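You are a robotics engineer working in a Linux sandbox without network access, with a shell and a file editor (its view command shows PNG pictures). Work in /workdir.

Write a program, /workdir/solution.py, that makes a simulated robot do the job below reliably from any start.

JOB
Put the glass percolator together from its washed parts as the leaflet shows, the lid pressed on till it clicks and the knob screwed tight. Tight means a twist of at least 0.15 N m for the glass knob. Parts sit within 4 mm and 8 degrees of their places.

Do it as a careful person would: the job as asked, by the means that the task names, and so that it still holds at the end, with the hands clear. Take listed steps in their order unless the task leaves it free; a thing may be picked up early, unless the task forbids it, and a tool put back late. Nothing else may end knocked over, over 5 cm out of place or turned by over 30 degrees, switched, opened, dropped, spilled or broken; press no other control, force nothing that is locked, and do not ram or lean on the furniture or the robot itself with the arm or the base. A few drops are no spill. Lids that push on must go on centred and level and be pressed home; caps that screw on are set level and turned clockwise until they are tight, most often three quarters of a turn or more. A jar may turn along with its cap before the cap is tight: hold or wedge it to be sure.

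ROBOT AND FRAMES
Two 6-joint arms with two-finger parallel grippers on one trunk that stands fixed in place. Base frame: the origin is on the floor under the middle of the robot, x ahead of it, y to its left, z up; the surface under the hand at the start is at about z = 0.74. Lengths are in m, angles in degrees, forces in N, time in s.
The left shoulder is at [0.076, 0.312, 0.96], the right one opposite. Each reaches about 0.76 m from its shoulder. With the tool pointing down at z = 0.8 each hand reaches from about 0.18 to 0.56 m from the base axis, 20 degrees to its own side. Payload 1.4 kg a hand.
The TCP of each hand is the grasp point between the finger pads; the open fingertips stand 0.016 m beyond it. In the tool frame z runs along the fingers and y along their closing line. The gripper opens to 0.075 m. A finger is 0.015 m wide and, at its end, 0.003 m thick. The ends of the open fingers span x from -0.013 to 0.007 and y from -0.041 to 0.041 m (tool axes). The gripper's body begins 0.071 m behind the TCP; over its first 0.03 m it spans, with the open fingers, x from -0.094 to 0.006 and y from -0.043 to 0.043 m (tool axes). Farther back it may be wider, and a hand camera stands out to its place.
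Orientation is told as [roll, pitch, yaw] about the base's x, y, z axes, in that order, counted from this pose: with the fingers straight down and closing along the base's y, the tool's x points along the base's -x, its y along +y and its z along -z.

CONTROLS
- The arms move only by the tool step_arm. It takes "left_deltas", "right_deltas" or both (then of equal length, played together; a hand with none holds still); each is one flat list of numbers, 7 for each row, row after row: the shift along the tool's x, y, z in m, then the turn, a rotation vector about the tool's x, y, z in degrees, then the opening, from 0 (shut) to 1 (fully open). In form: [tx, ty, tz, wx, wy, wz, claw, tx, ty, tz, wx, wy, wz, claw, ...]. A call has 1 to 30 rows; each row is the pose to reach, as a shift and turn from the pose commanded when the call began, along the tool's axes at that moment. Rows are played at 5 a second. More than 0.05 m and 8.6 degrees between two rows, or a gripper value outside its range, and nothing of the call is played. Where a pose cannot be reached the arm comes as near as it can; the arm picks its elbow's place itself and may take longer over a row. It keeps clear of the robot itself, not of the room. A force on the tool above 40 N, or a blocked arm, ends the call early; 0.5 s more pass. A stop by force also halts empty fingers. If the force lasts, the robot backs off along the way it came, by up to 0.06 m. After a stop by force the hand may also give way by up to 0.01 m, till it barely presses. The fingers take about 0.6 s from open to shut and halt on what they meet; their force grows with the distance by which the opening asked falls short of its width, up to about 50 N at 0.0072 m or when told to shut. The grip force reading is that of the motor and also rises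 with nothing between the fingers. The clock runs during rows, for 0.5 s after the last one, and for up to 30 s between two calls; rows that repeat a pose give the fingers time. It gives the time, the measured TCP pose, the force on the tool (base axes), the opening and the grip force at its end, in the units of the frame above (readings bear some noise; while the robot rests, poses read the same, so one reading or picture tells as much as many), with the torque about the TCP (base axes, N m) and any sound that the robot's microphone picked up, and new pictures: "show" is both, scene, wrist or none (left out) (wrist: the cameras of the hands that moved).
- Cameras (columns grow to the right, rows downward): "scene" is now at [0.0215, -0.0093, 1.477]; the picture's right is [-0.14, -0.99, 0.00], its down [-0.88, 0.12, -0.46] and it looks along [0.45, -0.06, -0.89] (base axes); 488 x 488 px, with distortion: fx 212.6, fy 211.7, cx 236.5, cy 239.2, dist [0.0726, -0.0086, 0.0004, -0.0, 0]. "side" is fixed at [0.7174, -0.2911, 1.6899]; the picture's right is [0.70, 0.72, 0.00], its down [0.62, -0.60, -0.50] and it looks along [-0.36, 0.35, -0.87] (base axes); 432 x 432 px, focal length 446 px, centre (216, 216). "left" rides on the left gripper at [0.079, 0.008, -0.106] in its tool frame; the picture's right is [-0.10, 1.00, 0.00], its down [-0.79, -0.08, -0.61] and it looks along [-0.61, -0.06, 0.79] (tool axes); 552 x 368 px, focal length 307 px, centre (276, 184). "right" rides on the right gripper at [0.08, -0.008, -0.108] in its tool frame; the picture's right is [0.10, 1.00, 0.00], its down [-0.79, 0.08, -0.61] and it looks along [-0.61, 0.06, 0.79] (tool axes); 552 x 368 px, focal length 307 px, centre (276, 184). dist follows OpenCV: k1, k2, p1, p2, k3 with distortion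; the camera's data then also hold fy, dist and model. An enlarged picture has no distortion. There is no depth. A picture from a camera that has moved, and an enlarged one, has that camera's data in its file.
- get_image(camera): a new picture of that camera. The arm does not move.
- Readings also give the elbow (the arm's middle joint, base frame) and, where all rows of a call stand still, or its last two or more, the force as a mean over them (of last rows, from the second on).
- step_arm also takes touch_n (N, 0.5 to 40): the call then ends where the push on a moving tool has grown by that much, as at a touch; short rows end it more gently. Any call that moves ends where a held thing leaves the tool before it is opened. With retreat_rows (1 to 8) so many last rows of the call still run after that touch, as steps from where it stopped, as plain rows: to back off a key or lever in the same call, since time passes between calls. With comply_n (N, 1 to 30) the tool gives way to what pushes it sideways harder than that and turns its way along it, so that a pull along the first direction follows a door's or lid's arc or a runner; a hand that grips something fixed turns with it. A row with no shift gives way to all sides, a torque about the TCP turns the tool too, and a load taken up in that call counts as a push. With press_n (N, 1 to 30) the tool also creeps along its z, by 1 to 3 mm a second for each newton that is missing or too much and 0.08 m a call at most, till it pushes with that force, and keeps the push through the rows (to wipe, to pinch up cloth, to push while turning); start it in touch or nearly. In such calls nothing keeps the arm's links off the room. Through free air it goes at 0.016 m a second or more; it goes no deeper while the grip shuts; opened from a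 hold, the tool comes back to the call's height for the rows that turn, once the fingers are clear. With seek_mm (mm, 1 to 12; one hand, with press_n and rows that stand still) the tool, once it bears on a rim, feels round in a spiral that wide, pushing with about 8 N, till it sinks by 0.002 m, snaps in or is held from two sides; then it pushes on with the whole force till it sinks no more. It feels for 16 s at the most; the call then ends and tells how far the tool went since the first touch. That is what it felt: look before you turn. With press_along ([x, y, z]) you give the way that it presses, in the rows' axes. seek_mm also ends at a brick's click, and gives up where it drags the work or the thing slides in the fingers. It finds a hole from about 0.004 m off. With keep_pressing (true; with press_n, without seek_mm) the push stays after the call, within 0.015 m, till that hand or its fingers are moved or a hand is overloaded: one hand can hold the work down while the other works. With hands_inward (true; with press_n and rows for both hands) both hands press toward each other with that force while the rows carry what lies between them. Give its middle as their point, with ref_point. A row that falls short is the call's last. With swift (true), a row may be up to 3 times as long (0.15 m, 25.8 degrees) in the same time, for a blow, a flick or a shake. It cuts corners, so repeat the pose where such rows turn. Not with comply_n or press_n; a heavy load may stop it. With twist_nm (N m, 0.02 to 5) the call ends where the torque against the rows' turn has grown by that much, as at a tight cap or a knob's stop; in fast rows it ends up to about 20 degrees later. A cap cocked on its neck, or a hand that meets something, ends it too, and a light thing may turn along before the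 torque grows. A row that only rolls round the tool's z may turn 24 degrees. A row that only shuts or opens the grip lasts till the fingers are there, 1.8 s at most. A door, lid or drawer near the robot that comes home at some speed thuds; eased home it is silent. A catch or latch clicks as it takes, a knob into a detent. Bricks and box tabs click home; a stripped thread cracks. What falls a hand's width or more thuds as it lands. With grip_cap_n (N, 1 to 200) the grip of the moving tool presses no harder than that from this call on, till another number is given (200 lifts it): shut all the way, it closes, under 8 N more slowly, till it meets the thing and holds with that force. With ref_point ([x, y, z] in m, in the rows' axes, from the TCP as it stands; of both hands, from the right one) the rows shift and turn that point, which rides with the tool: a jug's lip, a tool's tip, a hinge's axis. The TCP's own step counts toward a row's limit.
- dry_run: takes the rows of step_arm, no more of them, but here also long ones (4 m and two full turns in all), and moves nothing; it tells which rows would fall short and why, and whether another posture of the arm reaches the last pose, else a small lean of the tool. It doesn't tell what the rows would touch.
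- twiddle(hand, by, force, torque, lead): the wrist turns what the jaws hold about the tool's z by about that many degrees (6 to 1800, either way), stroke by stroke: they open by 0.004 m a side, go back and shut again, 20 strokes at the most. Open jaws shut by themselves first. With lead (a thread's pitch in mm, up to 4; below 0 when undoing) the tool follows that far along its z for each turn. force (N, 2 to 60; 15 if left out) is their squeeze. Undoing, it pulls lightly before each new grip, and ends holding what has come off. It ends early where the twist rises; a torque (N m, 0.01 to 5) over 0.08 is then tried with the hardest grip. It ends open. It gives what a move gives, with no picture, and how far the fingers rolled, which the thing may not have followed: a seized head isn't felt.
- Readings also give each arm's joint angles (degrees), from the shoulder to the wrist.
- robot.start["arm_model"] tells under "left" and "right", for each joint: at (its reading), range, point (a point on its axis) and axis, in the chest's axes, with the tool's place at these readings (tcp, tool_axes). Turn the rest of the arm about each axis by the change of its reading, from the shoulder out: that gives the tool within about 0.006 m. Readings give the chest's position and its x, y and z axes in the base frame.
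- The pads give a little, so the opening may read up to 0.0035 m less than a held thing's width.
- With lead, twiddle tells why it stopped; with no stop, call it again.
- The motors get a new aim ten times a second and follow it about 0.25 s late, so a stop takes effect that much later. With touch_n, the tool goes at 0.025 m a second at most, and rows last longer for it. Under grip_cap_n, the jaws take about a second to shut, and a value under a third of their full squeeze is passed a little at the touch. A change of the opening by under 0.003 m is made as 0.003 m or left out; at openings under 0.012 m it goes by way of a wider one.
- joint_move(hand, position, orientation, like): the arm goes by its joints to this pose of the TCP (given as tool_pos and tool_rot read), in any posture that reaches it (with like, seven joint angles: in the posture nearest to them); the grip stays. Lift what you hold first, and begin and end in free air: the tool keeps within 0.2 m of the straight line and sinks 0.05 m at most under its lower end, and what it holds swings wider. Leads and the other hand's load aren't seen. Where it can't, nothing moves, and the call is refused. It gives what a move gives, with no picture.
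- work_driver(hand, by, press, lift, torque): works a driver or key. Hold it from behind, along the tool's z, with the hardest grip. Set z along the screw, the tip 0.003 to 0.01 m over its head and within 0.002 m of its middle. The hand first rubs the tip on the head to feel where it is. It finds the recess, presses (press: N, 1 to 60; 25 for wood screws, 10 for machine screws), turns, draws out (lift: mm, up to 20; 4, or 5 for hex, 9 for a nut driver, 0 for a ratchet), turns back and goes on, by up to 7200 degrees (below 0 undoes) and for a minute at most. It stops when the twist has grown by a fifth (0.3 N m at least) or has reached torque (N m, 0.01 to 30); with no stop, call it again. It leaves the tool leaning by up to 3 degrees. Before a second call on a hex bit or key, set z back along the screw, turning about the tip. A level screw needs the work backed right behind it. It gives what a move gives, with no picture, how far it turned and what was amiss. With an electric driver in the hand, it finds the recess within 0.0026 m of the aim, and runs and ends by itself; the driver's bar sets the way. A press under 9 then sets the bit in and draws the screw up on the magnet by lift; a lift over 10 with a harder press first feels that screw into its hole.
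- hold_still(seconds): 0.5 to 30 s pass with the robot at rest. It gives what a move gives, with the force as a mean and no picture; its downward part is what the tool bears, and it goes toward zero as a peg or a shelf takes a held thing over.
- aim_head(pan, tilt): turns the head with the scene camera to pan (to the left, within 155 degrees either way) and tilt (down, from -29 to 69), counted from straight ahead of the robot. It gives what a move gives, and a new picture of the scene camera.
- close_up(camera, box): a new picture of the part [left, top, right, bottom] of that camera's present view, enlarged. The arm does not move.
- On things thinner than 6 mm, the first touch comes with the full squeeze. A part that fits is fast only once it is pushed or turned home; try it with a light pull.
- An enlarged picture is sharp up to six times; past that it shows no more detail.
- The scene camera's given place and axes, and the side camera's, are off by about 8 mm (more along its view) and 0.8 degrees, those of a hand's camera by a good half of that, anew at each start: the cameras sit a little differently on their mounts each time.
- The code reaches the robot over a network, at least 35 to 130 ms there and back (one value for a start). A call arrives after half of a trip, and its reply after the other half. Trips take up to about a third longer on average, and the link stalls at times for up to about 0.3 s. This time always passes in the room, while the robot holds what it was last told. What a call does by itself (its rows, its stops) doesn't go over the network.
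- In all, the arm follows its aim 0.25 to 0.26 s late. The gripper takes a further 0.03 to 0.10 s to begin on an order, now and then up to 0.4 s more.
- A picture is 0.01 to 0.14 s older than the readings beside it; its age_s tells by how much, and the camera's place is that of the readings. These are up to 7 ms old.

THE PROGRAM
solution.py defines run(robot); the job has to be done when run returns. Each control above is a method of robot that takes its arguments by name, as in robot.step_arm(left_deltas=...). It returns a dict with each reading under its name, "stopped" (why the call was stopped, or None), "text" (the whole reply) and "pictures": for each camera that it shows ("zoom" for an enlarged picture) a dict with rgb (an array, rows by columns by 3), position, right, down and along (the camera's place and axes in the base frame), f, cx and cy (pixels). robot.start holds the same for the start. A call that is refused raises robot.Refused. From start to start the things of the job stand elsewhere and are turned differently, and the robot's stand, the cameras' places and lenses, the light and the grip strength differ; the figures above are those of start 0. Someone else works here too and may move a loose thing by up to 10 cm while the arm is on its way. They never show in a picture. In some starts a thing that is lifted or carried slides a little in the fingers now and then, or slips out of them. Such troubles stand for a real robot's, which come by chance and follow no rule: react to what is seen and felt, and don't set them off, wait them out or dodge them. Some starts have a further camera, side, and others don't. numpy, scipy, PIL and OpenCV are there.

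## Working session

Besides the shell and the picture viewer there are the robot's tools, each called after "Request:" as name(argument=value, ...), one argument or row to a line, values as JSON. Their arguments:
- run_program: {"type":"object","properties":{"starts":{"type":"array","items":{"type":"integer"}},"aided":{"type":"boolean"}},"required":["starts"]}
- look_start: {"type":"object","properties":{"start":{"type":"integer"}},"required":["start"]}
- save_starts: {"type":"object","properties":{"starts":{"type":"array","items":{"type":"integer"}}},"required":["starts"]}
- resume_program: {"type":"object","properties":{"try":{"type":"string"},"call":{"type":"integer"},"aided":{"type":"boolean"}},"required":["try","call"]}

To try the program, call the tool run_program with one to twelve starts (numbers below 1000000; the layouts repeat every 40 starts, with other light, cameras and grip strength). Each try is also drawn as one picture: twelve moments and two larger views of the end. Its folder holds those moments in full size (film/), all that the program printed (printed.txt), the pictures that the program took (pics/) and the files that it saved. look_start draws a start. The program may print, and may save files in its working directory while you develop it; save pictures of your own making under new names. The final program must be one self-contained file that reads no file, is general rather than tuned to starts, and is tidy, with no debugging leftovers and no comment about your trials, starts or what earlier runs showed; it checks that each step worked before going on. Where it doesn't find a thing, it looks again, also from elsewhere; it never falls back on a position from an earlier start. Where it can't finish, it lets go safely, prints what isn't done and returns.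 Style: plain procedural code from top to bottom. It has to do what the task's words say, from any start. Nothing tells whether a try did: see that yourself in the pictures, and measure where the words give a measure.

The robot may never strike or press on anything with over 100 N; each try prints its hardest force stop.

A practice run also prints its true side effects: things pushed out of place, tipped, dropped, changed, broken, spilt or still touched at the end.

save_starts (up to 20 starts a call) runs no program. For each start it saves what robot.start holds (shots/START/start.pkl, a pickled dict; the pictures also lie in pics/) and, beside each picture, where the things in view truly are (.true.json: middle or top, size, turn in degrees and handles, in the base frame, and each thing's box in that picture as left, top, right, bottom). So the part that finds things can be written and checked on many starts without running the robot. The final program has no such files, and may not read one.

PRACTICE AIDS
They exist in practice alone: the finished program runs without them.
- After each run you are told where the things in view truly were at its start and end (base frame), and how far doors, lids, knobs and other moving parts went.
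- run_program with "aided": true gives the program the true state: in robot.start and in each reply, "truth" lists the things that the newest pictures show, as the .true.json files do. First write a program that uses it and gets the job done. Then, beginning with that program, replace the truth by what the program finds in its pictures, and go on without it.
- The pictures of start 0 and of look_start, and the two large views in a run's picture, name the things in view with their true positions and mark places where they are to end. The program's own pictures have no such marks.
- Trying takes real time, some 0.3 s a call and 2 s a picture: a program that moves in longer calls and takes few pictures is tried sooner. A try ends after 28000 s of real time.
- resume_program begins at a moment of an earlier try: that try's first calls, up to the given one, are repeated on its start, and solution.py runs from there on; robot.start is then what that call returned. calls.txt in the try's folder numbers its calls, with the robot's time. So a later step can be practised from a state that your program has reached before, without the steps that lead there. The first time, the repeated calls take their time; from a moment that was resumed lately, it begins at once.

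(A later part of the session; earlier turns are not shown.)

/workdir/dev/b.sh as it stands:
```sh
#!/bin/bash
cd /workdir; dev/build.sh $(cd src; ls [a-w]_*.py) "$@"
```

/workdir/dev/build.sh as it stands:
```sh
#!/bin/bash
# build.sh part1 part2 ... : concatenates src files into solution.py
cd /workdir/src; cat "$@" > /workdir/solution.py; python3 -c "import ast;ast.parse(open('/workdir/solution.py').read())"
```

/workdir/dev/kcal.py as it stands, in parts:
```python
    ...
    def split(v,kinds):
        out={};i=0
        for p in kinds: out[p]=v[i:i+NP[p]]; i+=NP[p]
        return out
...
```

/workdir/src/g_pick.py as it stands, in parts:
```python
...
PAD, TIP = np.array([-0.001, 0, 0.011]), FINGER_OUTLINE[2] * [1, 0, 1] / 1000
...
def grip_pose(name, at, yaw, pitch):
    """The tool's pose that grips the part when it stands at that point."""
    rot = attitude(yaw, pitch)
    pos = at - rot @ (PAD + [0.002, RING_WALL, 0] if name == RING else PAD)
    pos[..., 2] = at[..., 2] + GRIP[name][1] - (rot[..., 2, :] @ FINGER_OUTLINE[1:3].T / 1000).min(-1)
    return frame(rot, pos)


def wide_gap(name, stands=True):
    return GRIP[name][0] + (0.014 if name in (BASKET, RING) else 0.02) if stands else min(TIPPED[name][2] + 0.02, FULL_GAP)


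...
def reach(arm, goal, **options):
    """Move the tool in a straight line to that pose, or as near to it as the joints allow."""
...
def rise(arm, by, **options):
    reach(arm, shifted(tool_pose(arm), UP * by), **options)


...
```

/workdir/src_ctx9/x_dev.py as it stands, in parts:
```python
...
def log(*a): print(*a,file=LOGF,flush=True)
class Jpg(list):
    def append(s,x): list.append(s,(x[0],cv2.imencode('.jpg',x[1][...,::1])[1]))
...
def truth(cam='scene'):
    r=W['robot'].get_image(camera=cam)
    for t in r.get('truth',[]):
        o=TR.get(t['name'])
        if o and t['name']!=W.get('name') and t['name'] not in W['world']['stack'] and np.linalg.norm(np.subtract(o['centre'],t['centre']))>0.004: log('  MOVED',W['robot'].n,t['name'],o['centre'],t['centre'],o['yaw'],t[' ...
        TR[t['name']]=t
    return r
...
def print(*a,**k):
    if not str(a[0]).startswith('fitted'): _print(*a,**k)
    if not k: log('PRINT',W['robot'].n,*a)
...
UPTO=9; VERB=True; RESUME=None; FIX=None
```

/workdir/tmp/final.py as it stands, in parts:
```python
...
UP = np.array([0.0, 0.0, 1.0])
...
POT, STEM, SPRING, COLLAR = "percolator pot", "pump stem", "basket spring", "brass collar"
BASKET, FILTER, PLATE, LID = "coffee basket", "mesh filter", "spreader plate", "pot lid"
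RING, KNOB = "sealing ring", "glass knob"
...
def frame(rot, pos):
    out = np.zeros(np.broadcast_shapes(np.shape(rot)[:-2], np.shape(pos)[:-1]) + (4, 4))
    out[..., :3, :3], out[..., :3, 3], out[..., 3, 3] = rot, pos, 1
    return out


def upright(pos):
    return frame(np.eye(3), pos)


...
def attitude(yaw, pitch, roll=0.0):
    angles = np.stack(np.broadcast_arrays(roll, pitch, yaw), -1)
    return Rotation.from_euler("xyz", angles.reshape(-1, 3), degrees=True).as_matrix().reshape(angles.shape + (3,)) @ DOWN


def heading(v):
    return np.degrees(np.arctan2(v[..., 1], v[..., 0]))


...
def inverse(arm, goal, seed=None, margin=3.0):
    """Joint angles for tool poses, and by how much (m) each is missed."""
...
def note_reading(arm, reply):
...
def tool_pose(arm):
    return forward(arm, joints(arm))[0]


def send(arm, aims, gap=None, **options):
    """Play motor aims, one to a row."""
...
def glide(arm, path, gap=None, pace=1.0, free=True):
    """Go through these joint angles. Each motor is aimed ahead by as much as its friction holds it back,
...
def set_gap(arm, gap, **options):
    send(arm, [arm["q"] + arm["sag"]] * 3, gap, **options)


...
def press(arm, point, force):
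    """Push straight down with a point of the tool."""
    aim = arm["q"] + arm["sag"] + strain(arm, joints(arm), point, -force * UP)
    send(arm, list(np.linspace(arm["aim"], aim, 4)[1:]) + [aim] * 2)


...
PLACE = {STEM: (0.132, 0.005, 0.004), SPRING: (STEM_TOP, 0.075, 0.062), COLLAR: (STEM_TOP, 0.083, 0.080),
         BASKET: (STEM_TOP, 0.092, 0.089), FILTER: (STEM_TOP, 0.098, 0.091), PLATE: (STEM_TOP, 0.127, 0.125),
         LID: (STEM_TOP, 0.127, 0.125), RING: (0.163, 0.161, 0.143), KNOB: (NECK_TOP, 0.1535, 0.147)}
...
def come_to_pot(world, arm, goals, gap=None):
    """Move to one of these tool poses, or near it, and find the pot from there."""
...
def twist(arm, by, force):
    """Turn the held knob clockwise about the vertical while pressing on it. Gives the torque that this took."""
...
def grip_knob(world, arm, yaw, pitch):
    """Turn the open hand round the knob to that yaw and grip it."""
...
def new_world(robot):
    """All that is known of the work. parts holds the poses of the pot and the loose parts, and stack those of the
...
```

```bash
cd /workdir; sed -n '/^69[4-9] /,/^706 /p' runs/055_start59/moves.txt | cut -c1-250; grep -l "blocked" runs/0[3-5]*/log.txt; for r in runs/055_*; do echo $r; grep "twist" $r/log.txt | tail -7 | awk '{print $1,$4,$5,$6,$7,$(NF-2),$(NF-1),$NF}' | tr '\n' ';'; echo; done
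```

```text
694 l finish_step>screw_knob>stroke>press n5 aim [ 39.07  50.35  59.18  67.08 105.72  47.61] q [ 39.12  45.04  56.79  63.56 107.09  47.61] tcp [452.9  17.4 910. ] F [ 2. -1. 15.] sag [ 0.    0.06 -0.6   0.19  0.07  0.02]
695 l screw_knob>stroke>twist>shove n5 aim [ 38.28  46.43  64.87  61.46 101.23  34.4 ] q [ 38.5   42.16  62.01  57.64 103.9   35.4 ] tcp [454.1  20.  910.4] F [ 4. -2. 15.] sag [ 0.    0.06 -0.6   0.19  0.07  0.02]
696 l screw_knob>stroke>twist>shove n5 aim [37.53 44.26 68.89 57.64 97.74 22.42] q [37.98 40.12 65.84 53.13 99.91 23.3 ] tcp [454.3  20.9 910. ] F [ 3. -2. 16.] sag [ 0.    0.06 -0.6   0.19  0.07  0.02]
697 l screw_knob>stroke>twist>shove n5 aim [36.9  42.9  71.54 55.1  93.72 10.53] q [37.33 38.79 68.32 50.33 95.39 11.5 ] tcp [454.2  22.2 909.8] F [ 3. -2. 14.] sag [ 0.    0.06 -0.6   0.19  0.07  0.02]
698 l screw_knob>stroke>twist>shove n5 aim [36.2  42.32 72.84 54.01 89.47 -1.16] q [36.59 38.13 69.6  48.88 90.7   0.7 ] tcp [454.8  22.8 909.7] F [ 3. -3. 16.] sag [ 0.    0.06 -0.6   0.19  0.07  0.02]
700 l finish_step>screw_knob>stroke>press n5 aim [36.66 47.35 75.   58.14 90.95  0.66] q [36.78 38.4  70.28 49.09 90.81  0.5 ] tcp [450.8  24.5 903.7] F [ 1.  0. 25.] sag [ 0.    0.06 -0.6   0.19  0.07  0.02]
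701 l screw_knob>stroke>twist>shove n5 aim [36.07 48.41 74.55 58.81 87.83 -6.29] q [36.34 39.11 69.82 49.51 88.72 -4.11] tcp [451.3  25.6 900. ] F [-3.  2. 24.] sag [ 0.    0.06 -0.6   0.19  0.07  0.02]
703 l screw_knob>stroke>twist>shove n5 aim [ 35.67  50.31  73.47  59.15  86.25 -10.94] q [36.19 38.82 68.09 50.08 87.5  -7.  ] tcp [456.  22. 911.] F [-1. -0.  5.] sag [ 0.    0.06 -0.6   0.19  0.07  0.02]
705 l finish_step>back_off>back_off>set_gap n3 aim [36.19 38.87 67.5  50.28 87.57 -6.99] q [36.2  38.75 68.12 50.05 87.6  -6.3 ] tcp [455.8  21.7 911.4] F [-2.  2.  1.] sag [ 0.    0.06 -0.6   0.19  0.07  0.02]
706 l finish_step>back_off>back_off>glide n7 aim [36.15 38.39 60.79 57.03 87.62 -6.37] q [36.19 38.75 63.69 55.63 87.6  -5.6 ] tcp [451.8  24.  930. ] F [-1.  1.  0.] sag [ 0.    0.06 -0.6   0.19  0.07  0.02]
runs/034_start0/log.txt
runs/034_start12/log.txt
runs/037_start10/log.txt
runs/037_start23/log.txt
runs/038_start10/log.txt
runs/040_start10/log.txt
runs/041_start10/log.txt
runs/055_start59/log.txt
runs/055_start41
776 by=6.0 torque=0.11 extra=0.03 force=16.0 [34.0, 86.0, 34.0];797 by=6.0 torque=0.03 extra=-0.05 force=16.0 [-61.0, 86.0, 34.0];821 by=6.0 torque=0.08 extra=-0.0 force=16.0 [-156.0, 85.0, 34.0];844 by=54.0 torque=0.28 extra=0.2 force=16.0 [158.0, 84.0, 34.0];847 by=42.0 torque=0.3 extra=0.22 force=27.0 [153.0, 81.0, 34.0];849 by=36.0 torque=0.32 extra=0.23 force=27.0 [149.0, 77.0, 33.0];851 by=30.0 torque=0.3 extra=0.22 force=27.0 [145.0, 73.0, 32.0];
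runs/055_start45
620 by=12.0 torque=0.05 extra=-0.01 force=16.0 [75.0, 36.0, 127.0];643 by=12.0 torque=0.04 extra=-0.03 force=16.0 [-44.0, 35.0, 127.0];668 by=12.0 torque=0.09 extra=0.03 force=16.0 [-164.0, 35.0, 127.0];680 by=120.0 torque=0.2 extra=0.14 force=16.0 [-175.0, 35.0, 127.0];683 by=108.0 torque=0.25 extra=0.19 force=27.0 [-180.0, 33.0, 127.0];685 by=102.0 torque=0.32 extra=0.26 force=27.0 [176.0, 31.0, 127.0];687 by=96.0 torque=0.28 extra=0.22 force=27.0 [172.0, 27.0, 126.0];
runs/055_start48
638 by=12.0 torque=0.07 extra=-0.0 force=16.0 [84.0, 25.0, 138.0];660 by=12.0 torque=0.05 extra=-0.02 force=16.0 [-34.0, 25.0, 138.0];682 by=12.0 torque=0.06 extra=-0.01 force=16.0 [-154.0, 25.0, 138.0];695 by=108.0 torque=0.25 extra=0.19 force=16.0 [-176.0, 23.0, 137.0];698 by=96.0 torque=0.25 extra=0.18 force=27.0 [179.0, 21.0, 137.0];700 by=90.0 torque=0.31 extra=0.24 force=27.0 [175.0, 19.0, 137.0];702 by=84.0 torque=0.33 extra=0.26 force=27.0 [171.0, 15.0, 137.0];
runs/055_start52
614 by=12.0 torque=0.08 extra=0.01 force=16.0 [-175.0, -6.0, -35.0];636 by=12.0 torque=0.07 extra=-0.0 force=16.0 [67.0, -6.0, -35.0];652 by=120.0 torque=0.13 extra=0.06 force=16.0 [56.0, -6.0, -35.0];654 by=108.0 torque=0.25 extra=0.18 force=16.0 [45.0, -8.0, -35.0];657 by=96.0 torque=0.28 extra=0.21 force=27.0 [40.0, -11.0, -35.0];659 by=90.0 torque=0.28 extra=0.21 force=27.0 [36.0, -15.0, -36.0];661 by=84.0 torque=0.32 extra=0.25 force=27.0 [32.0, -18.0, -36.0];
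runs/055_start55
740 by=42.0 torque=0.28 extra=0.2 force=27.0 [-123.0, 79.0, 115.0];742 by=36.0 torque=0.27 extra=0.19 force=27.0 [-126.0, 76.0, 115.0];744 by=30.0 torque=0.26 extra=0.18 force=27.0 [-128.0, 74.0, 115.0];746 by=24.0 torque=0.24 extra=0.17 force=27.0 [-130.0, 72.0, 115.0];748 by=18.0 torque=0.29 extra=0.22 force=27.0 [-134.0, 69.0, 114.0];750 by=12.0 torque=0.25 extra=0.18 force=27.0 [-136.0, 67.0, 114.0];752 by=6.0 torque=0.26 extra=0.19 force=27.0 [-139.0, 64.0, 114.0];
runs/055_start59
650 by=6.0 torque=0.08 extra=0.0 force=16.0 [69.0, -123.0, -133.0];676 by=6.0 torque=0.07 extra=-0.01 force=16.0 [-26.0, -123.0, -133.0];699 by=54.0 torque=0.23 extra=0.15 force=16.0 [-73.0, -123.0, -133.0];702 by=42.0 torque=0.26 extra=0.18 force=27.0 [-78.0, -125.0, -133.0];743 by=6.0 torque=0.23 extra=-0.04 force=16.0 [-166.0, 151.0, 162.0];796 by=120.0 torque=0.36 extra=0.28 force=27.0 [-169.0, 148.0, 162.0];798 by=114.0 torque=0.31 extra=0.23 force=27.0 [-172.0, 145.0, 162.0];
runs/055_start62
860 by=6.0 torque=0.09 extra=0.0 force=16.0 [-37.0, -85.0, 113.0];900 by=6.0 torque=0.07 extra=-0.02 force=16.0 [-133.0, -85.0, 113.0];919 by=78.0 torque=0.15 extra=0.07 force=16.0 [-157.0, -85.0, 113.0];921 by=66.0 torque=0.26 extra=0.17 force=16.0 [-168.0, -88.0, 111.0];924 by=54.0 torque=0.28 extra=0.2 force=27.0 [-172.0, -91.0, 111.0];926 by=48.0 torque=0.26 extra=0.17 force=27.0 [-177.0, -95.0, 111.0];928 by=42.0 torque=0.33 extra=0.24 force=27.0 [179.0, -98.0, 111.0];
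runs/055_start65
793 by=6.0 torque=0.06 extra=-0.01 force=16.0 [138.0, -50.0, -83.0];815 by=6.0 torque=0.1 extra=0.03 force=16.0 [42.0, -50.0, -83.0];829 by=78.0 torque=0.19 extra=0.12 force=16.0 [19.0, -50.0, -83.0];832 by=66.0 torque=0.2 extra=0.13 force=27.0 [14.0, -51.0, -83.0];834 by=60.0 torque=0.25 extra=0.18 force=27.0 [9.0, -53.0, -83.0];836 by=54.0 torque=0.28 extra=0.21 force=27.0 [4.0, -56.0, -83.0];838 by=48.0 torque=0.31 extra=0.24 force=27.0 [0.0, -59.0, -83.0];
```

```bash
cd /workdir; cat > src/x_t.py <<'E'


def run(robot):
    np.set_printoptions(precision=2,suppress=True,linewidth=200)
    w=new_world(robot); arm=w['arms']['right']
    def hyst(j,tag):
        base=arm['q'].copy(); e=np.eye(6)[j]; out=[]
        for rep in range(2):
            for sgn in (1,-1):
                send(arm,list(np.linspace(arm['aim'],base+sgn*5*e,14)[1:])+[base+sgn*5*e]*3)
                out.append((arm['aim']-arm['q'])[j])
        print(tag,'joint',j,'q',base,'lag',np.array(out),'half',(out[2]-out[3])/2)
    for tag,pos,pitch in (('down near',[0.3,-0.3,1.05],0),('level',[0.55,-0.3,1.1],-80),('far',[0.66,-0.31,1.1],-45)):
        glide(arm,inverse(arm,frame(attitude(0,pitch),pos))[0])
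        for j in (1,2,3,5): hyst(j,tag)
E
dev/b.sh x_t.py
```

```text
(no output)
```

Request:
run_program(
  starts=[0,55],
  aided=true,
)

```text
start 0: the program ran to its end; ended at 195 s after 51 calls; force stops 0; side effects: none; picture: runs/056_start0/film.png
truly, at the start (base frame, m): percolator pot middle [0.388, 0.02, 0.806], turned 166.0 degrees; pump stem middle [0.416, 0.143, 0.811], turned 78.0 degrees; basket spring middle [0.271, 0.243, 0.749], turned -130.0 degrees; brass collar middle [0.175, 0.295, 0.744], turned 72.0 degrees; coffee basket middle [0.529, -0.203, 0.758], turned -54.0 degrees; mesh filter middle [0.402, -0.297, 0.75], turned -68.0 degrees; spreader plate middle [0.552, 0.316, 0.748], turned 95.0 degrees; sealing ring middle [0.348, 0.277, 0.762], turned -120.0 degrees; pot lid middle [0.304, -0.231, 0.756], turned -94.0 degrees; glass knob middle [0.291, -0.362, 0.754], turned 110.0 degrees; draining board middle [0.373, 0.32, 0.75], turned -120.0 degrees
truly, at the end (base frame, m): percolator pot middle [0.388, 0.02, 0.806], turned 166.0 degrees; pump stem middle [0.416, 0.143, 0.811], turned 78.0 degrees; basket spring middle [0.271, 0.243, 0.749], turned -130.0 degrees; brass collar middle [0.175, 0.295, 0.744], turned 72.0 degrees; coffee basket middle [0.529, -0.203, 0.758], turned -54.0 degrees; mesh filter middle [0.402, -0.297, 0.75], turned -68.0 degrees; spreader plate middle [0.552, 0.316, 0.748], turned 95.0 degrees; sealing ring middle [0.348, 0.277, 0.762], turned -120.0 degrees; pot lid middle [0.304, -0.231, 0.756], turned -94.0 degrees; glass knob middle [0.291, -0.362, 0.754], turned 110.0 degrees; draining board middle [0.373, 0.32, 0.75], turned -120.0 degrees; coffee bag middle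 [0.763, -0.5, 0.847], turned -104.0 degrees; leaflet middle [0.716, 0.003, 0.873], turned -90.0 degrees
down near joint 1 q [-0.13  1.87 90.5  85.23 90.32 -0.21] lag [ 1.06 -1.29  1.1  -0.92] half 1.0110366317612596
down near joint 2 q [-0.23 -2.21 90.63 85.04 90.32 -0.21] lag [ 0.94 -1.21  0.99 -1.41] half 1.2012447295214201
down near joint 3 q [-0.14 -2.14 87.04 84.98 90.33 -0.21] lag [ 0.98 -1.17  1.19 -1.16] half 1.1737411151453259
down near joint 5 q [-0.12 -2.17 86.98 81.14 90.32 -0.2 ] lag [ 0.9  -0.71  0.7  -0.61] half 0.6528975086102666
level joint 1 q [ -0.14  -0.3  112.1  -10.3   89.61  -0.  ] lag [ 1.02 -1.56  1.   -1.58] half 1.2917085305122618
level joint 2 q [ -0.18  -3.72 112.16 -10.42  89.59   0.1 ] lag [ 1.2  -1.51  0.97 -1.35] half 1.1572891979533395
level joint 3 q [ -0.19  -3.67 108.51 -10.4   89.6    0.1 ] lag [ 1.68 -1.9   1.24 -1.59] half 1.414360466986114
level joint 5 q [ -0.23  -3.64 108.5  -13.81  89.51   0.1 ] lag [ 0.9 -0.9  0.8 -0.9] half 0.8492348976800823
far joint 1 q [-1.05 42.94 33.97 53.63 89.21 -0.5 ] lag [ 1.63 -3.07  0.98 -2.45] half 1.7112433059304024
far joint 2 q [-1.06 40.39 33.19 53.69 89.19 -0.5 ] lag [2.07 1.5  1.46 0.62] half 0.4186684632756563
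far joint 3 q [-0.99 40.8  30.38 54.26 89.2  -0.5 ] lag [ 1.24 -2.    1.03 -2.13] half 1.5835191696697173
far joint 5 q [-0.93 41.04 29.52 51.4  89.21 -0.5 ] lag [ 0.7 -0.9  0.7 -0.9] half 0.7995492381238922

start 55: the program ran to its end; ended at 193 s after 51 calls; force stops 0; side effects: none; picture: runs/056_start55/film.png
truly, at the start (base frame, m): percolator pot middle [0.469, -0.042, 0.806], turned 116.0 degrees; pump stem middle [0.23, 0.11, 0.811], turned 144.0 degrees; basket spring middle [0.356, 0.343, 0.749], turned 33.0 degrees; brass collar middle [0.362, -0.132, 0.746], turned 55.0 degrees; coffee basket middle [0.439, -0.199, 0.758], turned 75.0 degrees; mesh filter middle [0.414, -0.357, 0.75], turned 157.0 degrees; spreader plate middle [0.335, -0.155, 0.748], turned 68.0 degrees; sealing ring middle [0.366, 0.166, 0.762], turned -92.0 degrees; pot lid middle [0.284, -0.299, 0.756], turned 0.0 degrees; glass knob middle [0.233, -0.064, 0.754], turned -53.0 degrees; draining board middle [0.368, 0.216, 0.75], turned -92.0 degrees; leaflet middle [0.672, 0.001, 0.873], turned -94.0 degrees
truly, at the end (base frame, m): percolator pot middle [0.469, -0.042, 0.806], turned 116.0 degrees; pump stem middle [0.23, 0.11, 0.811], turned 144.0 degrees; basket spring middle [0.356, 0.343, 0.749], turned 33.0 degrees; brass collar middle [0.362, -0.132, 0.746], turned 55.0 degrees; coffee basket middle [0.439, -0.199, 0.758], turned 75.0 degrees; mesh filter middle [0.414, -0.357, 0.75], turned 157.0 degrees; spreader plate middle [0.335, -0.155, 0.748], turned 68.0 degrees; sealing ring middle [0.366, 0.166, 0.762], turned -92.0 degrees; pot lid middle [0.284, -0.299, 0.756], turned 0.0 degrees; glass knob middle [0.233, -0.064,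 0.754], turned -53.0 degrees; draining board middle [0.368, 0.216, 0.75], turned -92.0 degrees; coffee bag middle [0.763, -0.55, 0.847], turned -104.0 degrees
down near joint 1 q [ 0.14  1.71 90.44 85.33 89.88 -0.09] lag [ 0.89 -1.2   0.9  -1.08] half 0.9889839077861473
down near joint 2 q [ 0.15 -2.22 90.58 85.2  89.76 -0.19] lag [ 0.86 -1.26  0.79 -1.22] half 1.0009555597759316
down near joint 3 q [ 0.04 -2.18 86.8  85.18 89.78 -0.19] lag [ 1.01 -1.36  1.   -1.01] half 1.0027090387001039
down near joint 5 q [ 0.11 -2.19 86.8  81.19 89.79 -0.2 ] lag [ 0.89 -0.41  0.9  -0.61] half 0.7529940777298443
level joint 1 q [  0.04  -0.33 112.38 -10.71  89.79  -0.1 ] lag [ 1.08 -1.37  0.97 -1.59] half 1.2789131110098115
level joint 2 q [  0.01  -3.74 112.48 -10.82  89.8   -0.1 ] lag [ 1.14 -1.46  0.89 -1.5 ] half 1.1971768066422328
level joint 3 q [ -0.06  -3.71 108.98 -10.81  89.79  -0.1 ] lag [ 1.62 -1.31  1.39 -1.79] half 1.5929327976774705
level joint 5 q [ -0.06  -3.72 108.97 -14.02  89.79   0.  ] lag [ 0.8 -0.7  0.7 -0.7] half 0.7016460593269089
far joint 1 q [-1.06 41.78 35.36 52.96 89.29 -0.5 ] lag [ 2.14 -1.81  1.01 -1.73] half 1.3702201821955668
far joint 2 q [-1.13 38.5  36.29 52.59 89.21 -0.5 ] lag [ 0.19 -0.79  0.09 -1.23] half 0.6574148961825657
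far joint 3 q [-1.09 38.92 32.52 52.92 89.2  -0.5 ] lag [ 1.7  -0.99  1.62 -1.13] half 1.3735051310062936
far joint 5 q [-1.09 38.89 32.92 49.04 89.2  -0.5 ] lag [ 0.8 -0.6  0.6 -0.6] half 0.6027781144085875
```

```bash
cd /workdir; for s in 45 55; do grep "STATE.*knob\|stroke\|tight" runs/055_start$s/log.txt | cut -c1-120; done; cat > src/y_t.py <<'E'

RESUME=('055_start45',int([l for l in open('/workdir/runs/055_start45/log.txt') if 'STATE' in l][-1].split()[1])); UPTO=9
def FIX(w,robot):
    for a in w['arms'].values():
        note_reading(a,robot.start); a['aim']=a['q']; a['adrift']=True; a['gap']=a['opening']; a['held']=None
    w['stale']=True; w['parts'].pop(KNOB,None); w['stack'][KNOB]=upright(UP*0.147)
def yaws():
    truth(W['arm']['hand']); return [TR[n]['yaw'] for n in (KNOB,LID,POT)]
def screw_knob(world):
    arm=world['arms']['right']; W['arm']=arm
    at = world["parts"][POT][:3, 3] + UP * PLACE[KNOB][1]
    for pitch in (0,-22):
        yaw=heading(at-arm['base'])+30
        come_to_pot(world, arm, [grip_pose(KNOB, at + UP * 0.035, yaw, pitch)], wide_gap(KNOB))
        for height in (0.035, 0.004):
            reach(arm, grip_pose(KNOB, world["parts"][POT][:3, 3] + UP * (PLACE[KNOB][1] + height), yaw, pitch), pace=0.5)
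        arm['grasp']=np.linalg.inv(tool_pose(arm))@upright(at)
        for k in range(5): log('air',pitch,'%.3f'%twist(arm,6,0),'lag',arm['aim']-arm['q'])
        for force in (4,16,27,33):
            grip_knob(world, arm, yaw, pitch); press(arm,PAD,force)
            for k in range(5):
                t=twist(arm,6,force); log('pitch',pitch,'force',force,'t %.3f'%t,'lag',arm['aim']-arm['q'],'F',arm['force'].round(0),yaws())
            press(arm,PAD,0); set_gap(arm,wide_gap(KNOB))
        rise(arm,0.035,pace=0.5)
    log(TR[KNOB])
E
dev/b.sh x_dev.py y_t.py
```

```text
STATE 428 glass knob
  464 stroke knob left=0.0 pitch=-10.0 first=89.85 last=-30.15
  693 tight knob  true-pot [ 0.06 -1.45] z 147 tilt 0 F [2. 0. 1.] yaws [171.0, 26.0, 126.0]
STATE 463 glass knob
  498 stroke knob left=0.0 pitch=-22.0 first=76.37 last=-13.63
  758 tight knob  true-pot [ 0.2  -0.22] z 147 tilt 0 F [2. 2. 1.] yaws [-139.0, 64.0, 114.0]
```

Request:
resume_program(
  try="055_start45",
  call=693,
  aided=true,
)

```text
start 45: the program ran to its end; ended at 1625 s after 528 calls; force stops 0; side effects: none; picture: runs/057_start45/film.png
truly, at the start (base frame, m): percolator pot middle [0.41, -0.095, 0.806], turned 132.0 degrees; pump stem middle [0.554, 0.238, 0.811], turned 39.0 degrees; basket spring middle [0.49, 0.363, 0.749], turned -40.0 degrees; brass collar middle [0.311, 0.1, 0.744], turned -126.0 degrees; coffee basket middle [0.599, -0.046, 0.758], turned 125.0 degrees; mesh filter middle [0.494, -0.328, 0.75], turned 159.0 degrees; spreader plate middle [0.411, 0.087, 0.748], turned -53.0 degrees; sealing ring middle [0.43, 0.211, 0.762], turned -92.0 degrees; pot lid middle [0.61, -0.232, 0.756], turned 18.0 degrees; glass knob middle [0.308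, -0.285, 0.754], turned 121.0 degrees; draining board middle [0.431, 0.261, 0.75], turned -92.0 degrees
truly, at the end (base frame, m): percolator pot middle [0.49, -0.117, 0.806], turned -37.0 degrees; pump stem middle [0.482, -0.109, 0.815], turned -172.0 degrees; brass collar middle [0.482, -0.109, 0.824], turned 35.0 degrees; coffee basket middle [0.482, -0.109, 0.847], turned -71.0 degrees; mesh filter middle [0.482, -0.109, 0.841], turned 21.0 degrees; spreader plate middle [0.482, -0.109, 0.872], turned 134.0 degrees; sealing ring middle [0.48, -0.109, 0.885], turned -57.0 degrees; pot lid middle [0.48, -0.109, 0.881], turned 132.0 degrees; glass knob middle [0.48, -0.109, 0.901], turned -89.0 degrees
glass knob: the right arm stopped: stopped in row 3 (right hand): the arm was blocked; the commanded pose is now the measured one
glass knob: the right arm stopped: stopped in row 3 (right hand): the arm was blocked; the commanded pose is now the measured one
glass knob: the right arm stopped: stopped in row 4 (right hand): the arm was blocked; the commanded pose is now the measured one
glass knob: the pot is not where it was
glass knob: the pot is not where it was
glass knob: the right hand does not reach so far
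glass knob: the right hand does not reach so far
glass knob: the right hand does not reach so far
giving up: the glass knob could not be fitted
not done: glass knob
END 2047s [('stem', 4, 0), ('spring', 62, 0), ('collar', 80, 0), ('basket', 89, 0), ('filter', 91, 0), ('plate', 125, 0), ('lid', 125, 0), ('ring', 143, 0), ('knob', 147, 0)]
```

```bash
cd /workdir; ls; wc -l src/*.py; cat src/y_t.py; grep -nE "air|pitch" runs/057_start45/log.txt | head -80
```

```text
dev
pics
runs
shots
solution.py
src
src_ctx2
src_ctx3
src_ctx4
src_ctx5
src_ctx6
src_ctx7
src_ctx8
src_ctx9
start0
tmp
    87 src/a_head.py
   204 src/b_arm.py
   146 src/c_plan.py
   312 src/d_vision.py
    99 src/e_eye.py
   286 src/f_survey.py
   315 src/g_pick.py
   350 src/h_place.py
   101 src/i_knob.py
   197 src/j_route.py
   189 src/k_main.py
    62 src/x_collect.py
   143 src/x_dev.py
    62 src/x_survey.py
    15 src/x_t.py
    25 src/y_t.py
  2593 total

RESUME=('055_start45',int([l for l in open('/workdir/runs/055_start45/log.txt') if 'STATE' in l][-1].split()[1])); UPTO=9
def FIX(w,robot):
    for a in w['arms'].values():
        note_reading(a,robot.start); a['aim']=a['q']; a['adrift']=True; a['gap']=a['opening']; a['held']=None
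    w['stale']=True; w['parts'].pop(KNOB,None); w['stack'][KNOB]=upright(UP*0.147)
def yaws():
    truth(W['arm']['hand']); return [TR[n]['yaw'] for n in (KNOB,LID,POT)]
def screw_knob(world):
    arm=world['arms']['right']; W['arm']=arm
    at = world["parts"][POT][:3, 3] + UP * PLACE[KNOB][1]
    for pitch in (0,-22):
        yaw=heading(at-arm['base'])+30
        come_to_pot(world, arm, [grip_pose(KNOB, at + UP * 0.035, yaw, pitch)], wide_gap(KNOB))
        for height in (0.035, 0.004):
            reach(arm, grip_pose(KNOB, world["parts"][POT][:3, 3] + UP * (PLACE[KNOB][1] + height), yaw, pitch), pace=0.5)
        arm['grasp']=np.linalg.inv(tool_pose(arm))@upright(at)
        for k in range(5): log('air',pitch,'%.3f'%twist(arm,6,0),'lag',arm['aim']-arm['q'])
        for force in (4,16,27,33):
            grip_knob(world, arm, yaw, pitch); press(arm,PAD,force)
            for k in range(5):
                t=twist(arm,6,force); log('pitch',pitch,'force',force,'t %.3f'%t,'lag',arm['aim']-arm['q'],'F',arm['force'].round(0),yaws())
            press(arm,PAD,0); set_gap(arm,wide_gap(KNOB))
        rise(arm,0.035,pace=0.5)
    log(TR[KNOB])
13:air 0 -0.004 lag [-0.52  1.15 -0.39  0.36  0.13  0.83]
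14:air 0 0.048 lag [-0.49  1.42 -1.07  0.96 -0.11  0.69]
15:air 0 0.038 lag [-0.64  1.6  -1.49  1.09 -0.16  0.48]
16:air 0 0.009 lag [-0.65  1.16 -1.07  0.62 -0.13  0.85]
17:air 0 0.061 lag [-0.72  0.37 -0.42  0.05 -0.12  0.47]
19:pitch 0 force 4 t 0.154 lag [-0.63  2.53 -0.6   0.13 -0.44  1.57] F [-5. -2.  3.] [166.0, 22.0, 121.0]
20:pitch 0 force 4 t 0.165 lag [-0.58  2.56 -0.43  0.08 -0.56  1.55] F [-4. -2.  3.] [161.0, 17.0, 116.0]
21:pitch 0 force 4 t 0.156 lag [-0.7   2.13  0.31 -0.5  -0.46  1.54] F [-3. -0.  3.] [156.0, 12.0, 112.0]
22:pitch 0 force 4 t 0.135 lag [-0.68  2.05  0.04 -0.84 -0.4   1.43] F [-4. -1.  4.] [151.0, 6.0, 107.0]
23:pitch 0 force 4 t 0.158 lag [-0.62  1.91 -0.61 -0.68 -0.28  1.34] F [-3. -1.  2.] [145.0, 1.0, 102.0]
25:pitch 0 force 16 t 0.216 lag [-0.58  5.07  2.58 -3.54 -1.38  1.92] F [-4. -1. 15.] [141.0, -3.0, 99.0]
26:pitch 0 force 16 t 0.247 lag [-0.78  5.87  1.45 -2.86 -1.47  2.05] F [-3. -1. 15.] [137.0, -7.0, 97.0]
27:pitch 0 force 16 t 0.239 lag [-0.74  5.59  1.84 -3.36 -1.17  2.35] F [-1. -0. 18.] [132.0, -11.0, 95.0]
28:pitch 0 force 16 t 0.207 lag [-0.76  5.71  1.69 -3.52 -1.02  1.91] F [-4. -2. 16.] [128.0, -16.0, 94.0]
29:pitch 0 force 16 t 0.237 lag [-0.77  5.16  2.08 -4.37 -0.92  2.01] F [-4. -2. 16.] [123.0, -20.0, 92.0]
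31:pitch 0 force 27 t 0.278 lag [-0.62  8.41  3.71 -6.22 -2.91  2.74] F [-1. -1. 28.] [120.0, -23.0, 92.0]
32:pitch 0 force 27 t 0.278 lag [-0.75  8.52  3.66 -6.73 -2.85  2.49] F [-2. -1. 27.] [116.0, -27.0, 91.0]
33:pitch 0 force 27 t 0.319 lag [-0.76  8.6   3.54 -7.18 -2.67  2.46] F [ 0.  1. 28.] [112.0, -30.0, 91.0]
34:pitch 0 force 27 t 0.319 lag [-0.77  8.45  3.54 -7.76 -2.43  2.54] F [ 1.  1. 28.] [108.0, -34.0, 91.0]
35:pitch 0 force 27 t 0.319 lag [-0.79  8.88  3.11 -7.71 -2.28  2.59] F [ 0.  0. 29.] [105.0, -37.0, 91.0]
37:pitch 0 force 33 t 0.308 lag [-0.63  9.5   4.77 -7.97 -3.37  2.55] F [ 0.  0. 33.] [101.0, -41.0, 90.0]
43:air 0 0.022 lag [-0.42  0.2  -1.13  1.18 -0.46  0.98]
44:air 0 0.044 lag [-0.3   0.18 -1.03  1.14 -0.48  0.96]
45:air 0 0.019 lag [-0.53  0.28 -1.24  0.64 -0.48  1.11]
46:air 0 -0.002 lag [-0.59 -0.53 -0.4  -0.81 -0.72  1.01]
47:air 0 0.029 lag [-0.59 -1.69  0.73 -1.41 -0.15  0.92]
49:pitch 0 force 4 t 0.087 lag [-0.83  1.91 -0.56  0.47 -0.33  1.71] F [-2. -0.  4.] [94.0, -47.0, 85.0]
50:pitch 0 force 4 t 0.108 lag [-0.73  1.96 -0.61  0.53 -0.31  1.59] F [-1. -0.  5.] [89.0, -53.0, 80.0]
51:pitch 0 force 4 t 0.126 lag [-0.59  1.93 -0.48  0.17 -0.2   1.77] F [-4. -2.  5.] [84.0, -58.0, 76.0]
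52:pitch 0 force 4 t 0.146 lag [-1.08  1.56  0.1  -0.5  -0.15  1.36] F [-3.  1.  5.] [79.0, -63.0, 70.0]
53:pitch 0 force 4 t 0.118 lag [-0.64  0.95  0.13 -0.73 -0.1   1.66] F [-2. -1.  4.] [74.0, -68.0, 65.0]
55:pitch 0 force 16 t 0.277 lag [-0.97  4.44  2.73 -3.11 -1.32  2.44] F [-2.  0. 18.] [70.0, -72.0, 63.0]
56:pitch 0 force 16 t 0.287 lag [-1.07  4.83  2.21 -3.2  -1.32  2.39] F [-2.  0. 18.] [66.0, -76.0, 62.0]
57:pitch 0 force 16 t 0.227 lag [-1.    4.68  2.45 -3.66 -1.25  2.15] F [-4. -1. 18.] [62.0, -80.0, 60.0]
58:pitch 0 force 16 t 0.208 lag [-1.01  4.92  2.03 -3.6  -1.25  2.22] F [-2.  1. 19.] [57.0, -84.0, 58.0]
59:pitch 0 force 16 t 0.300 lag [-0.98  5.3   1.41 -3.7  -1.04  2.49] F [ 1.  2. 21.] [53.0, -88.0, 57.0]
61:pitch 0 force 27 t 0.267 lag [-0.72  7.74  3.28 -5.13 -2.58  2.78] F [-2.  0. 28.] [49.0, -92.0, 56.0]
62:pitch 0 force 27 t 0.306 lag [-0.99  7.91  3.89 -6.39 -2.68  2.6 ] F [-5. -0. 29.] [45.0, -95.0, 56.0]
63:pitch 0 force 27 t 0.317 lag [-1.02  8.    3.71 -6.91 -2.57  2.55] F [-3. -1. 30.] [41.0, -99.0, 56.0]
64:pitch 0 force 27 t 0.299 lag [-1.02  7.99  3.61 -7.46 -2.39  2.82] F [-1. -1. 30.] [38.0, -102.0, 55.0]
65:pitch 0 force 27 t 0.327 lag [-1.02  7.96  3.76 -8.01 -2.26  2.67] F [-2.  0. 30.] [34.0, -106.0, 55.0]
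72:air 0 0.009 lag [-0.66  0.11 -0.99  1.23 -0.16  1.12]
73:air 0 -0.021 lag [-0.59  0.6  -2.13  1.68 -0.6   1.17]
74:air 0 -0.008 lag [-0.52  0.93 -2.32  1.66 -0.43  1.23]
75:air 0 0.032 lag [-0.7   0.25 -1.85  0.57 -0.58  1.09]
76:air 0 0.047 lag [-0.77 -1.12 -0.26 -0.62 -0.12  0.81]
78:pitch 0 force 4 t 0.077 lag [-0.79  1.63 -0.69  0.86 -0.4   1.7 ] F [-3. -1.  4.] [28.0, -112.0, 50.0]
80:pitch 0 force 4 t 0.118 lag [-0.86  1.41 -0.24  0.74 -0.32  1.48] F [-3.  0.  3.] [22.0, -118.0, 45.0]
82:pitch 0 force 4 t 0.137 lag [-0.83  1.39 -0.31  0.46 -0.37  1.97] F [-5. -1.  3.] [17.0, -123.0, 40.0]
83:pitch 0 force 4 t 0.119 lag [-1.1   1.42 -0.27  0.17 -0.31  1.66] F [-4. -1.  3.] [12.0, -128.0, 35.0]
85:pitch 0 force 4 t 0.108 lag [-0.79  0.75  0.04 -0.4  -0.06  1.37] F [-3. -1.  2.] [7.0, -133.0, 29.0]
88:pitch 0 force 16 t 0.189 lag [-1.09  4.67  1.96 -1.69 -0.98  2.27] F [-3.  1. 16.] [3.0, -137.0, 27.0]
89:pitch 0 force 16 t 0.185 lag [-1.26  4.86  1.82 -1.94 -0.99  2.51] F [-0.  0. 18.] [-1.0, -141.0, 25.0]
90:pitch 0 force 16 t 0.262 lag [-1.2   4.83  1.82 -2.08 -0.92  2.5 ] F [-2.  1. 18.] [-5.0, -145.0, 23.0]
91:pitch 0 force 16 t 0.273 lag [-1.14  5.53  0.63 -1.49 -0.78  2.58] F [-3.  0. 18.] [-9.0, -149.0, 21.0]
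92:pitch 0 force 16 t 0.223 lag [-1.17  5.19  1.25 -2.01 -0.61  2.46] F [-4. -2. 18.] [-14.0, -153.0, 20.0]
94:pitch 0 force 27 t 0.325 lag [-1.14  7.83  3.32 -4.24 -2.02  2.71] F [-3.  1. 27.] [-18.0, -157.0, 19.0]
95:pitch 0 force 27 t 0.314 lag [-1.19  7.67  3.87 -5.38 -2.01  2.74] F [-4. -1. 28.] [-21.0, -160.0, 19.0]
96:pitch 0 force 27 t 0.284 lag [-1.24  7.76  3.95 -6.23 -2.05  2.58] F [-3.  1. 28.] [-25.0, -164.0, 18.0]
97:pitch 0 force 27 t 0.323 lag [-1.21  7.88  3.72 -6.58 -1.88  2.72] F [-3. -1. 29.] [-29.0, -167.0, 18.0]
98:pitch 0 force 27 t 0.276 lag [-1.21  7.8   3.98 -7.63 -1.76  2.3 ] F [-2.  0. 29.] [-33.0, -171.0, 18.0]
105:air 0 0.039 lag [-0.5   0.31 -1.29  1.11  0.19  0.98]
106:air 0 -0.011 lag [-0.64  0.11 -0.83  0.91 -0.22  0.93]
107:air 0 0.019 lag [-0.79  0.52 -1.79  0.75 -0.25  1.27]
108:air 0 0.091 lag [-0.87 -0.18 -1.17  0.13  0.33  1.16]
109:air 0 0.093 lag [-0.89 -2.44  0.26 -1.48  0.59  1.15]
112:pitch 0 force 4 t 0.068 lag [-0.9   1.19 -0.21  1.15 -0.29  1.45] F [-3.  0.  5.] [-40.0, -178.0, 12.0]
114:pitch 0 force 4 t 0.129 lag [-0.88  1.65 -0.83  1.67 -0.26  1.54] F [-2. -0.  4.] [-45.0, 176.0, 6.0]
116:pitch 0 force 4 t 0.068 lag [-0.86  1.43 -0.6   1.38 -0.12  1.54] F [-3. -1.  2.] [-51.0, 170.0, 1.0]
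118:pitch 0 force 4 t 0.078 lag [-0.81  1.68 -0.98  1.06  0.1   1.64] F [-3. -0.  2.] [-57.0, 165.0, -5.0]
120:pitch 0 force 4 t 0.028 lag [-0.73  0.77 -0.53  0.21  0.33  1.26] F [-3. -1.  1.] [-63.0, 159.0, -11.0]
127:air 0 0.048 lag [-0.4   0.45 -1.26  1.13  0.08  1.21]
128:air 0 0.020 lag [-0.65 -0.07 -0.69  0.68  0.29  0.94]
129:air 0 0.095 lag [-0.9  -2.11  0.25 -1.01  0.68  1.03]
130:air 0 0.045 lag [-0.96 -1.99  0.55 -1.23  0.6   0.82]
131:air 0 0.054 lag [-1.08 -3.    0.78 -1.6   0.88  1.03]
134:pitch 0 force 4 t 0.117 lag [-0.94  0.88  0.23  1.06 -0.28  1.52] F [-3. -1.  2.] [-70.0, 151.0, -19.0]
136:pitch 0 force 4 t 0.137 lag [-0.98  0.6   0.91  0.85 -0.25  1.7 ] F [-3.  0.  3.] [-76.0, 145.0, -24.0]
138:pitch 0 force 4 t 0.138 lag [-0.89  1.    0.27  0.79  0.06  1.59] F [-3.  0.  4.] [-82.0, 140.0, -30.0]
140:pitch 0 force 4 t 0.087 lag [-0.76  0.58 -0.06 -0.2   0.26  1.21] F [-4.  0.  1.] [-88.0, 133.0, -36.0]
```

```bash
cd /workdir; cat src/i_knob.py
```

```text
# ---------------------------------------------------------------- screwing the knob tight

TIGHT, MOST_TURN = 0.15, 1700
LIGHT_PRESS, HARD_PRESS = 16, 27


def twist(arm, by, force):
    """Turn the held knob clockwise about the vertical while pressing on it. Gives the torque that this took."""
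    start, middle = tool_pose(arm), carry(arm["grasp"], UP * 0.01)
    centre = carry(start, middle)
    turns = turn(np.outer(np.radians(np.linspace(0, by, 4)[1:]), -UP))
    shove(arm, frame(turns, centre - turns @ centre) @ start, middle, force)
    now, reply = tool_pose(arm), arm["reply"]
    lever = now[:3, 3] - carry(now, middle)
    return (reply[arm["hand"] + "_torque"] + np.cross(lever, reply.get(arm["hand"] + "_mean force", arm["force"])))[2]


def grip_knob(world, arm, yaw, pitch):
    """Turn the open hand round the knob to that yaw and grip it."""
    height = PLACE[KNOB][1] - 0.002
    now = heading(tool_pose(arm)[:3, 1]) - 90
    yaws = np.linspace(yaw + (now - yaw + 180) % 360 - 180, yaw, 8)
    glide(arm, inverse(arm, grip_pose(KNOB, world["parts"][POT][:3, 3] + UP * (height + 0.003), yaws, pitch), joints(arm), 1.0)[0], pace=0.8)
    see_pot(world, arm, 0.006)
    at = world["parts"][POT][:3, 3] + UP * height
    settle(arm, PAD, carry(grip_pose(KNOB, at, yaw, pitch), PAD), 0.001, 0.0012)
    set_gap(arm, 0, grip_cap_n=200)
    send(arm, [arm["aim"]] * 2)
    if arm["opening"] < GRIP[KNOB][0] - 0.007:
        raise Trouble("the knob is not in the fingers")
    arm["grasp"] = np.linalg.inv(tool_pose(arm)) @ upright(at)


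def best_stroke(world):
    """The arm and pitch that turn the knob best, and the yaws between which they can."""
    at, strokes = world["parts"][POT][:3, 3] + UP * PLACE[KNOB][1], []
    for arm in world["arms"].values():
        yaws = heading(at - arm["base"]) + YAWS
        for pitch in (-10, -16, -22, -28, -34):
            cost = postures(world, arm, grip_pose(KNOB, at, yaws, pitch), UP * 0.02, wide_gap(KNOB), (POT, KNOB))[1]
            cost += retry_cost(world, arm, yaws, pitch)
            strokes += [(cost[k:k + steps + 1].max() + 6 / steps - pitch / 20, arm, pitch, yaws[k + steps], yaws[k])
                        for steps in (8, 6, 4, 2) for k in range(len(yaws) - steps)]
    best = min(strokes, key=lambda x: x[0])
    if best[0] == np.inf:
        raise Trouble("the hand has no room to turn the knob")
    return best[1:]


def stroke(arm, by, idle, stiff):
    """Turn the knob by up to so much, step by step, and note the torque of each step as idle or as stiff.
    While the knob is stiff it is pressed hard, so that lid and pot stay put. Gives True once it is tight."""
    force = 0
    while by > 0:
        want, step = (HARD_PRESS, 6.0) if stiff else (LIGHT_PRESS, 12.0)
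        if force != want:
            force = want
            press(arm, PAD, force)
        torque = twist(arm, step, force)
        extra = torque - np.median(idle) if len(idle) > 4 else 0.0
        note("twist", KNOB, by=by, torque=torque, extra=extra, force=force)
        by -= step
        if extra > 0.08:
            stiff.append(extra)
        else:
            idle.append(torque)
            stiff.clear()
        if len(stiff) > 3 and np.mean(stiff[-3:]) > TIGHT + 0.05 or len(stiff) > 9 and np.mean(np.sort(stiff)[-4:]) > TIGHT:
            return True
    return False


def screw_knob(world):
    """Run the knob down stroke by stroke till it is tight."""
    arm, pitch, first, last = best_stroke(world)
    note("stroke", KNOB, left=arm["hand"] == "left", pitch=pitch, first=first, last=last)
    world["failed"].append((arm["hand"], (first + last) / 2, pitch))
    park(world, arm["other"])
    at = world["parts"][POT][:3, 3] + UP * PLACE[KNOB][1]
    come_to_pot(world, arm, [grip_pose(KNOB, at + UP * 0.035, (first + last) / 2, pitch)], wide_gap(KNOB))
    for height in (0.035, 0.004):
        reach(arm, grip_pose(KNOB, world["parts"][POT][:3, 3] + UP * (PLACE[KNOB][1] + height), (first + last) / 2, pitch), pace=0.5)
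    idle, stiff, tight = arm["idle"], arm["stiff"], False
    for _ in range(int(MOST_TURN / (first - last))):
        grip_knob(world, arm, first, pitch)
        tight = stroke(arm, first - last, idle, stiff)
        press(arm, PAD, 0)
        set_gap(arm, wide_gap(KNOB))
        if tight or len(stiff) > 30:
            break
    rise(arm, 0.035, pace=0.5)
    if not tight:
        raise Trouble("the knob does not get tight")
    see_pot(world, arm, 0.006)
    above = see_knob(world, arm)
    note("tight", KNOB)
    if above is not None and above > 0.002:
        stiff.clear()
        raise Trouble("the knob is stiff before it is down")
```

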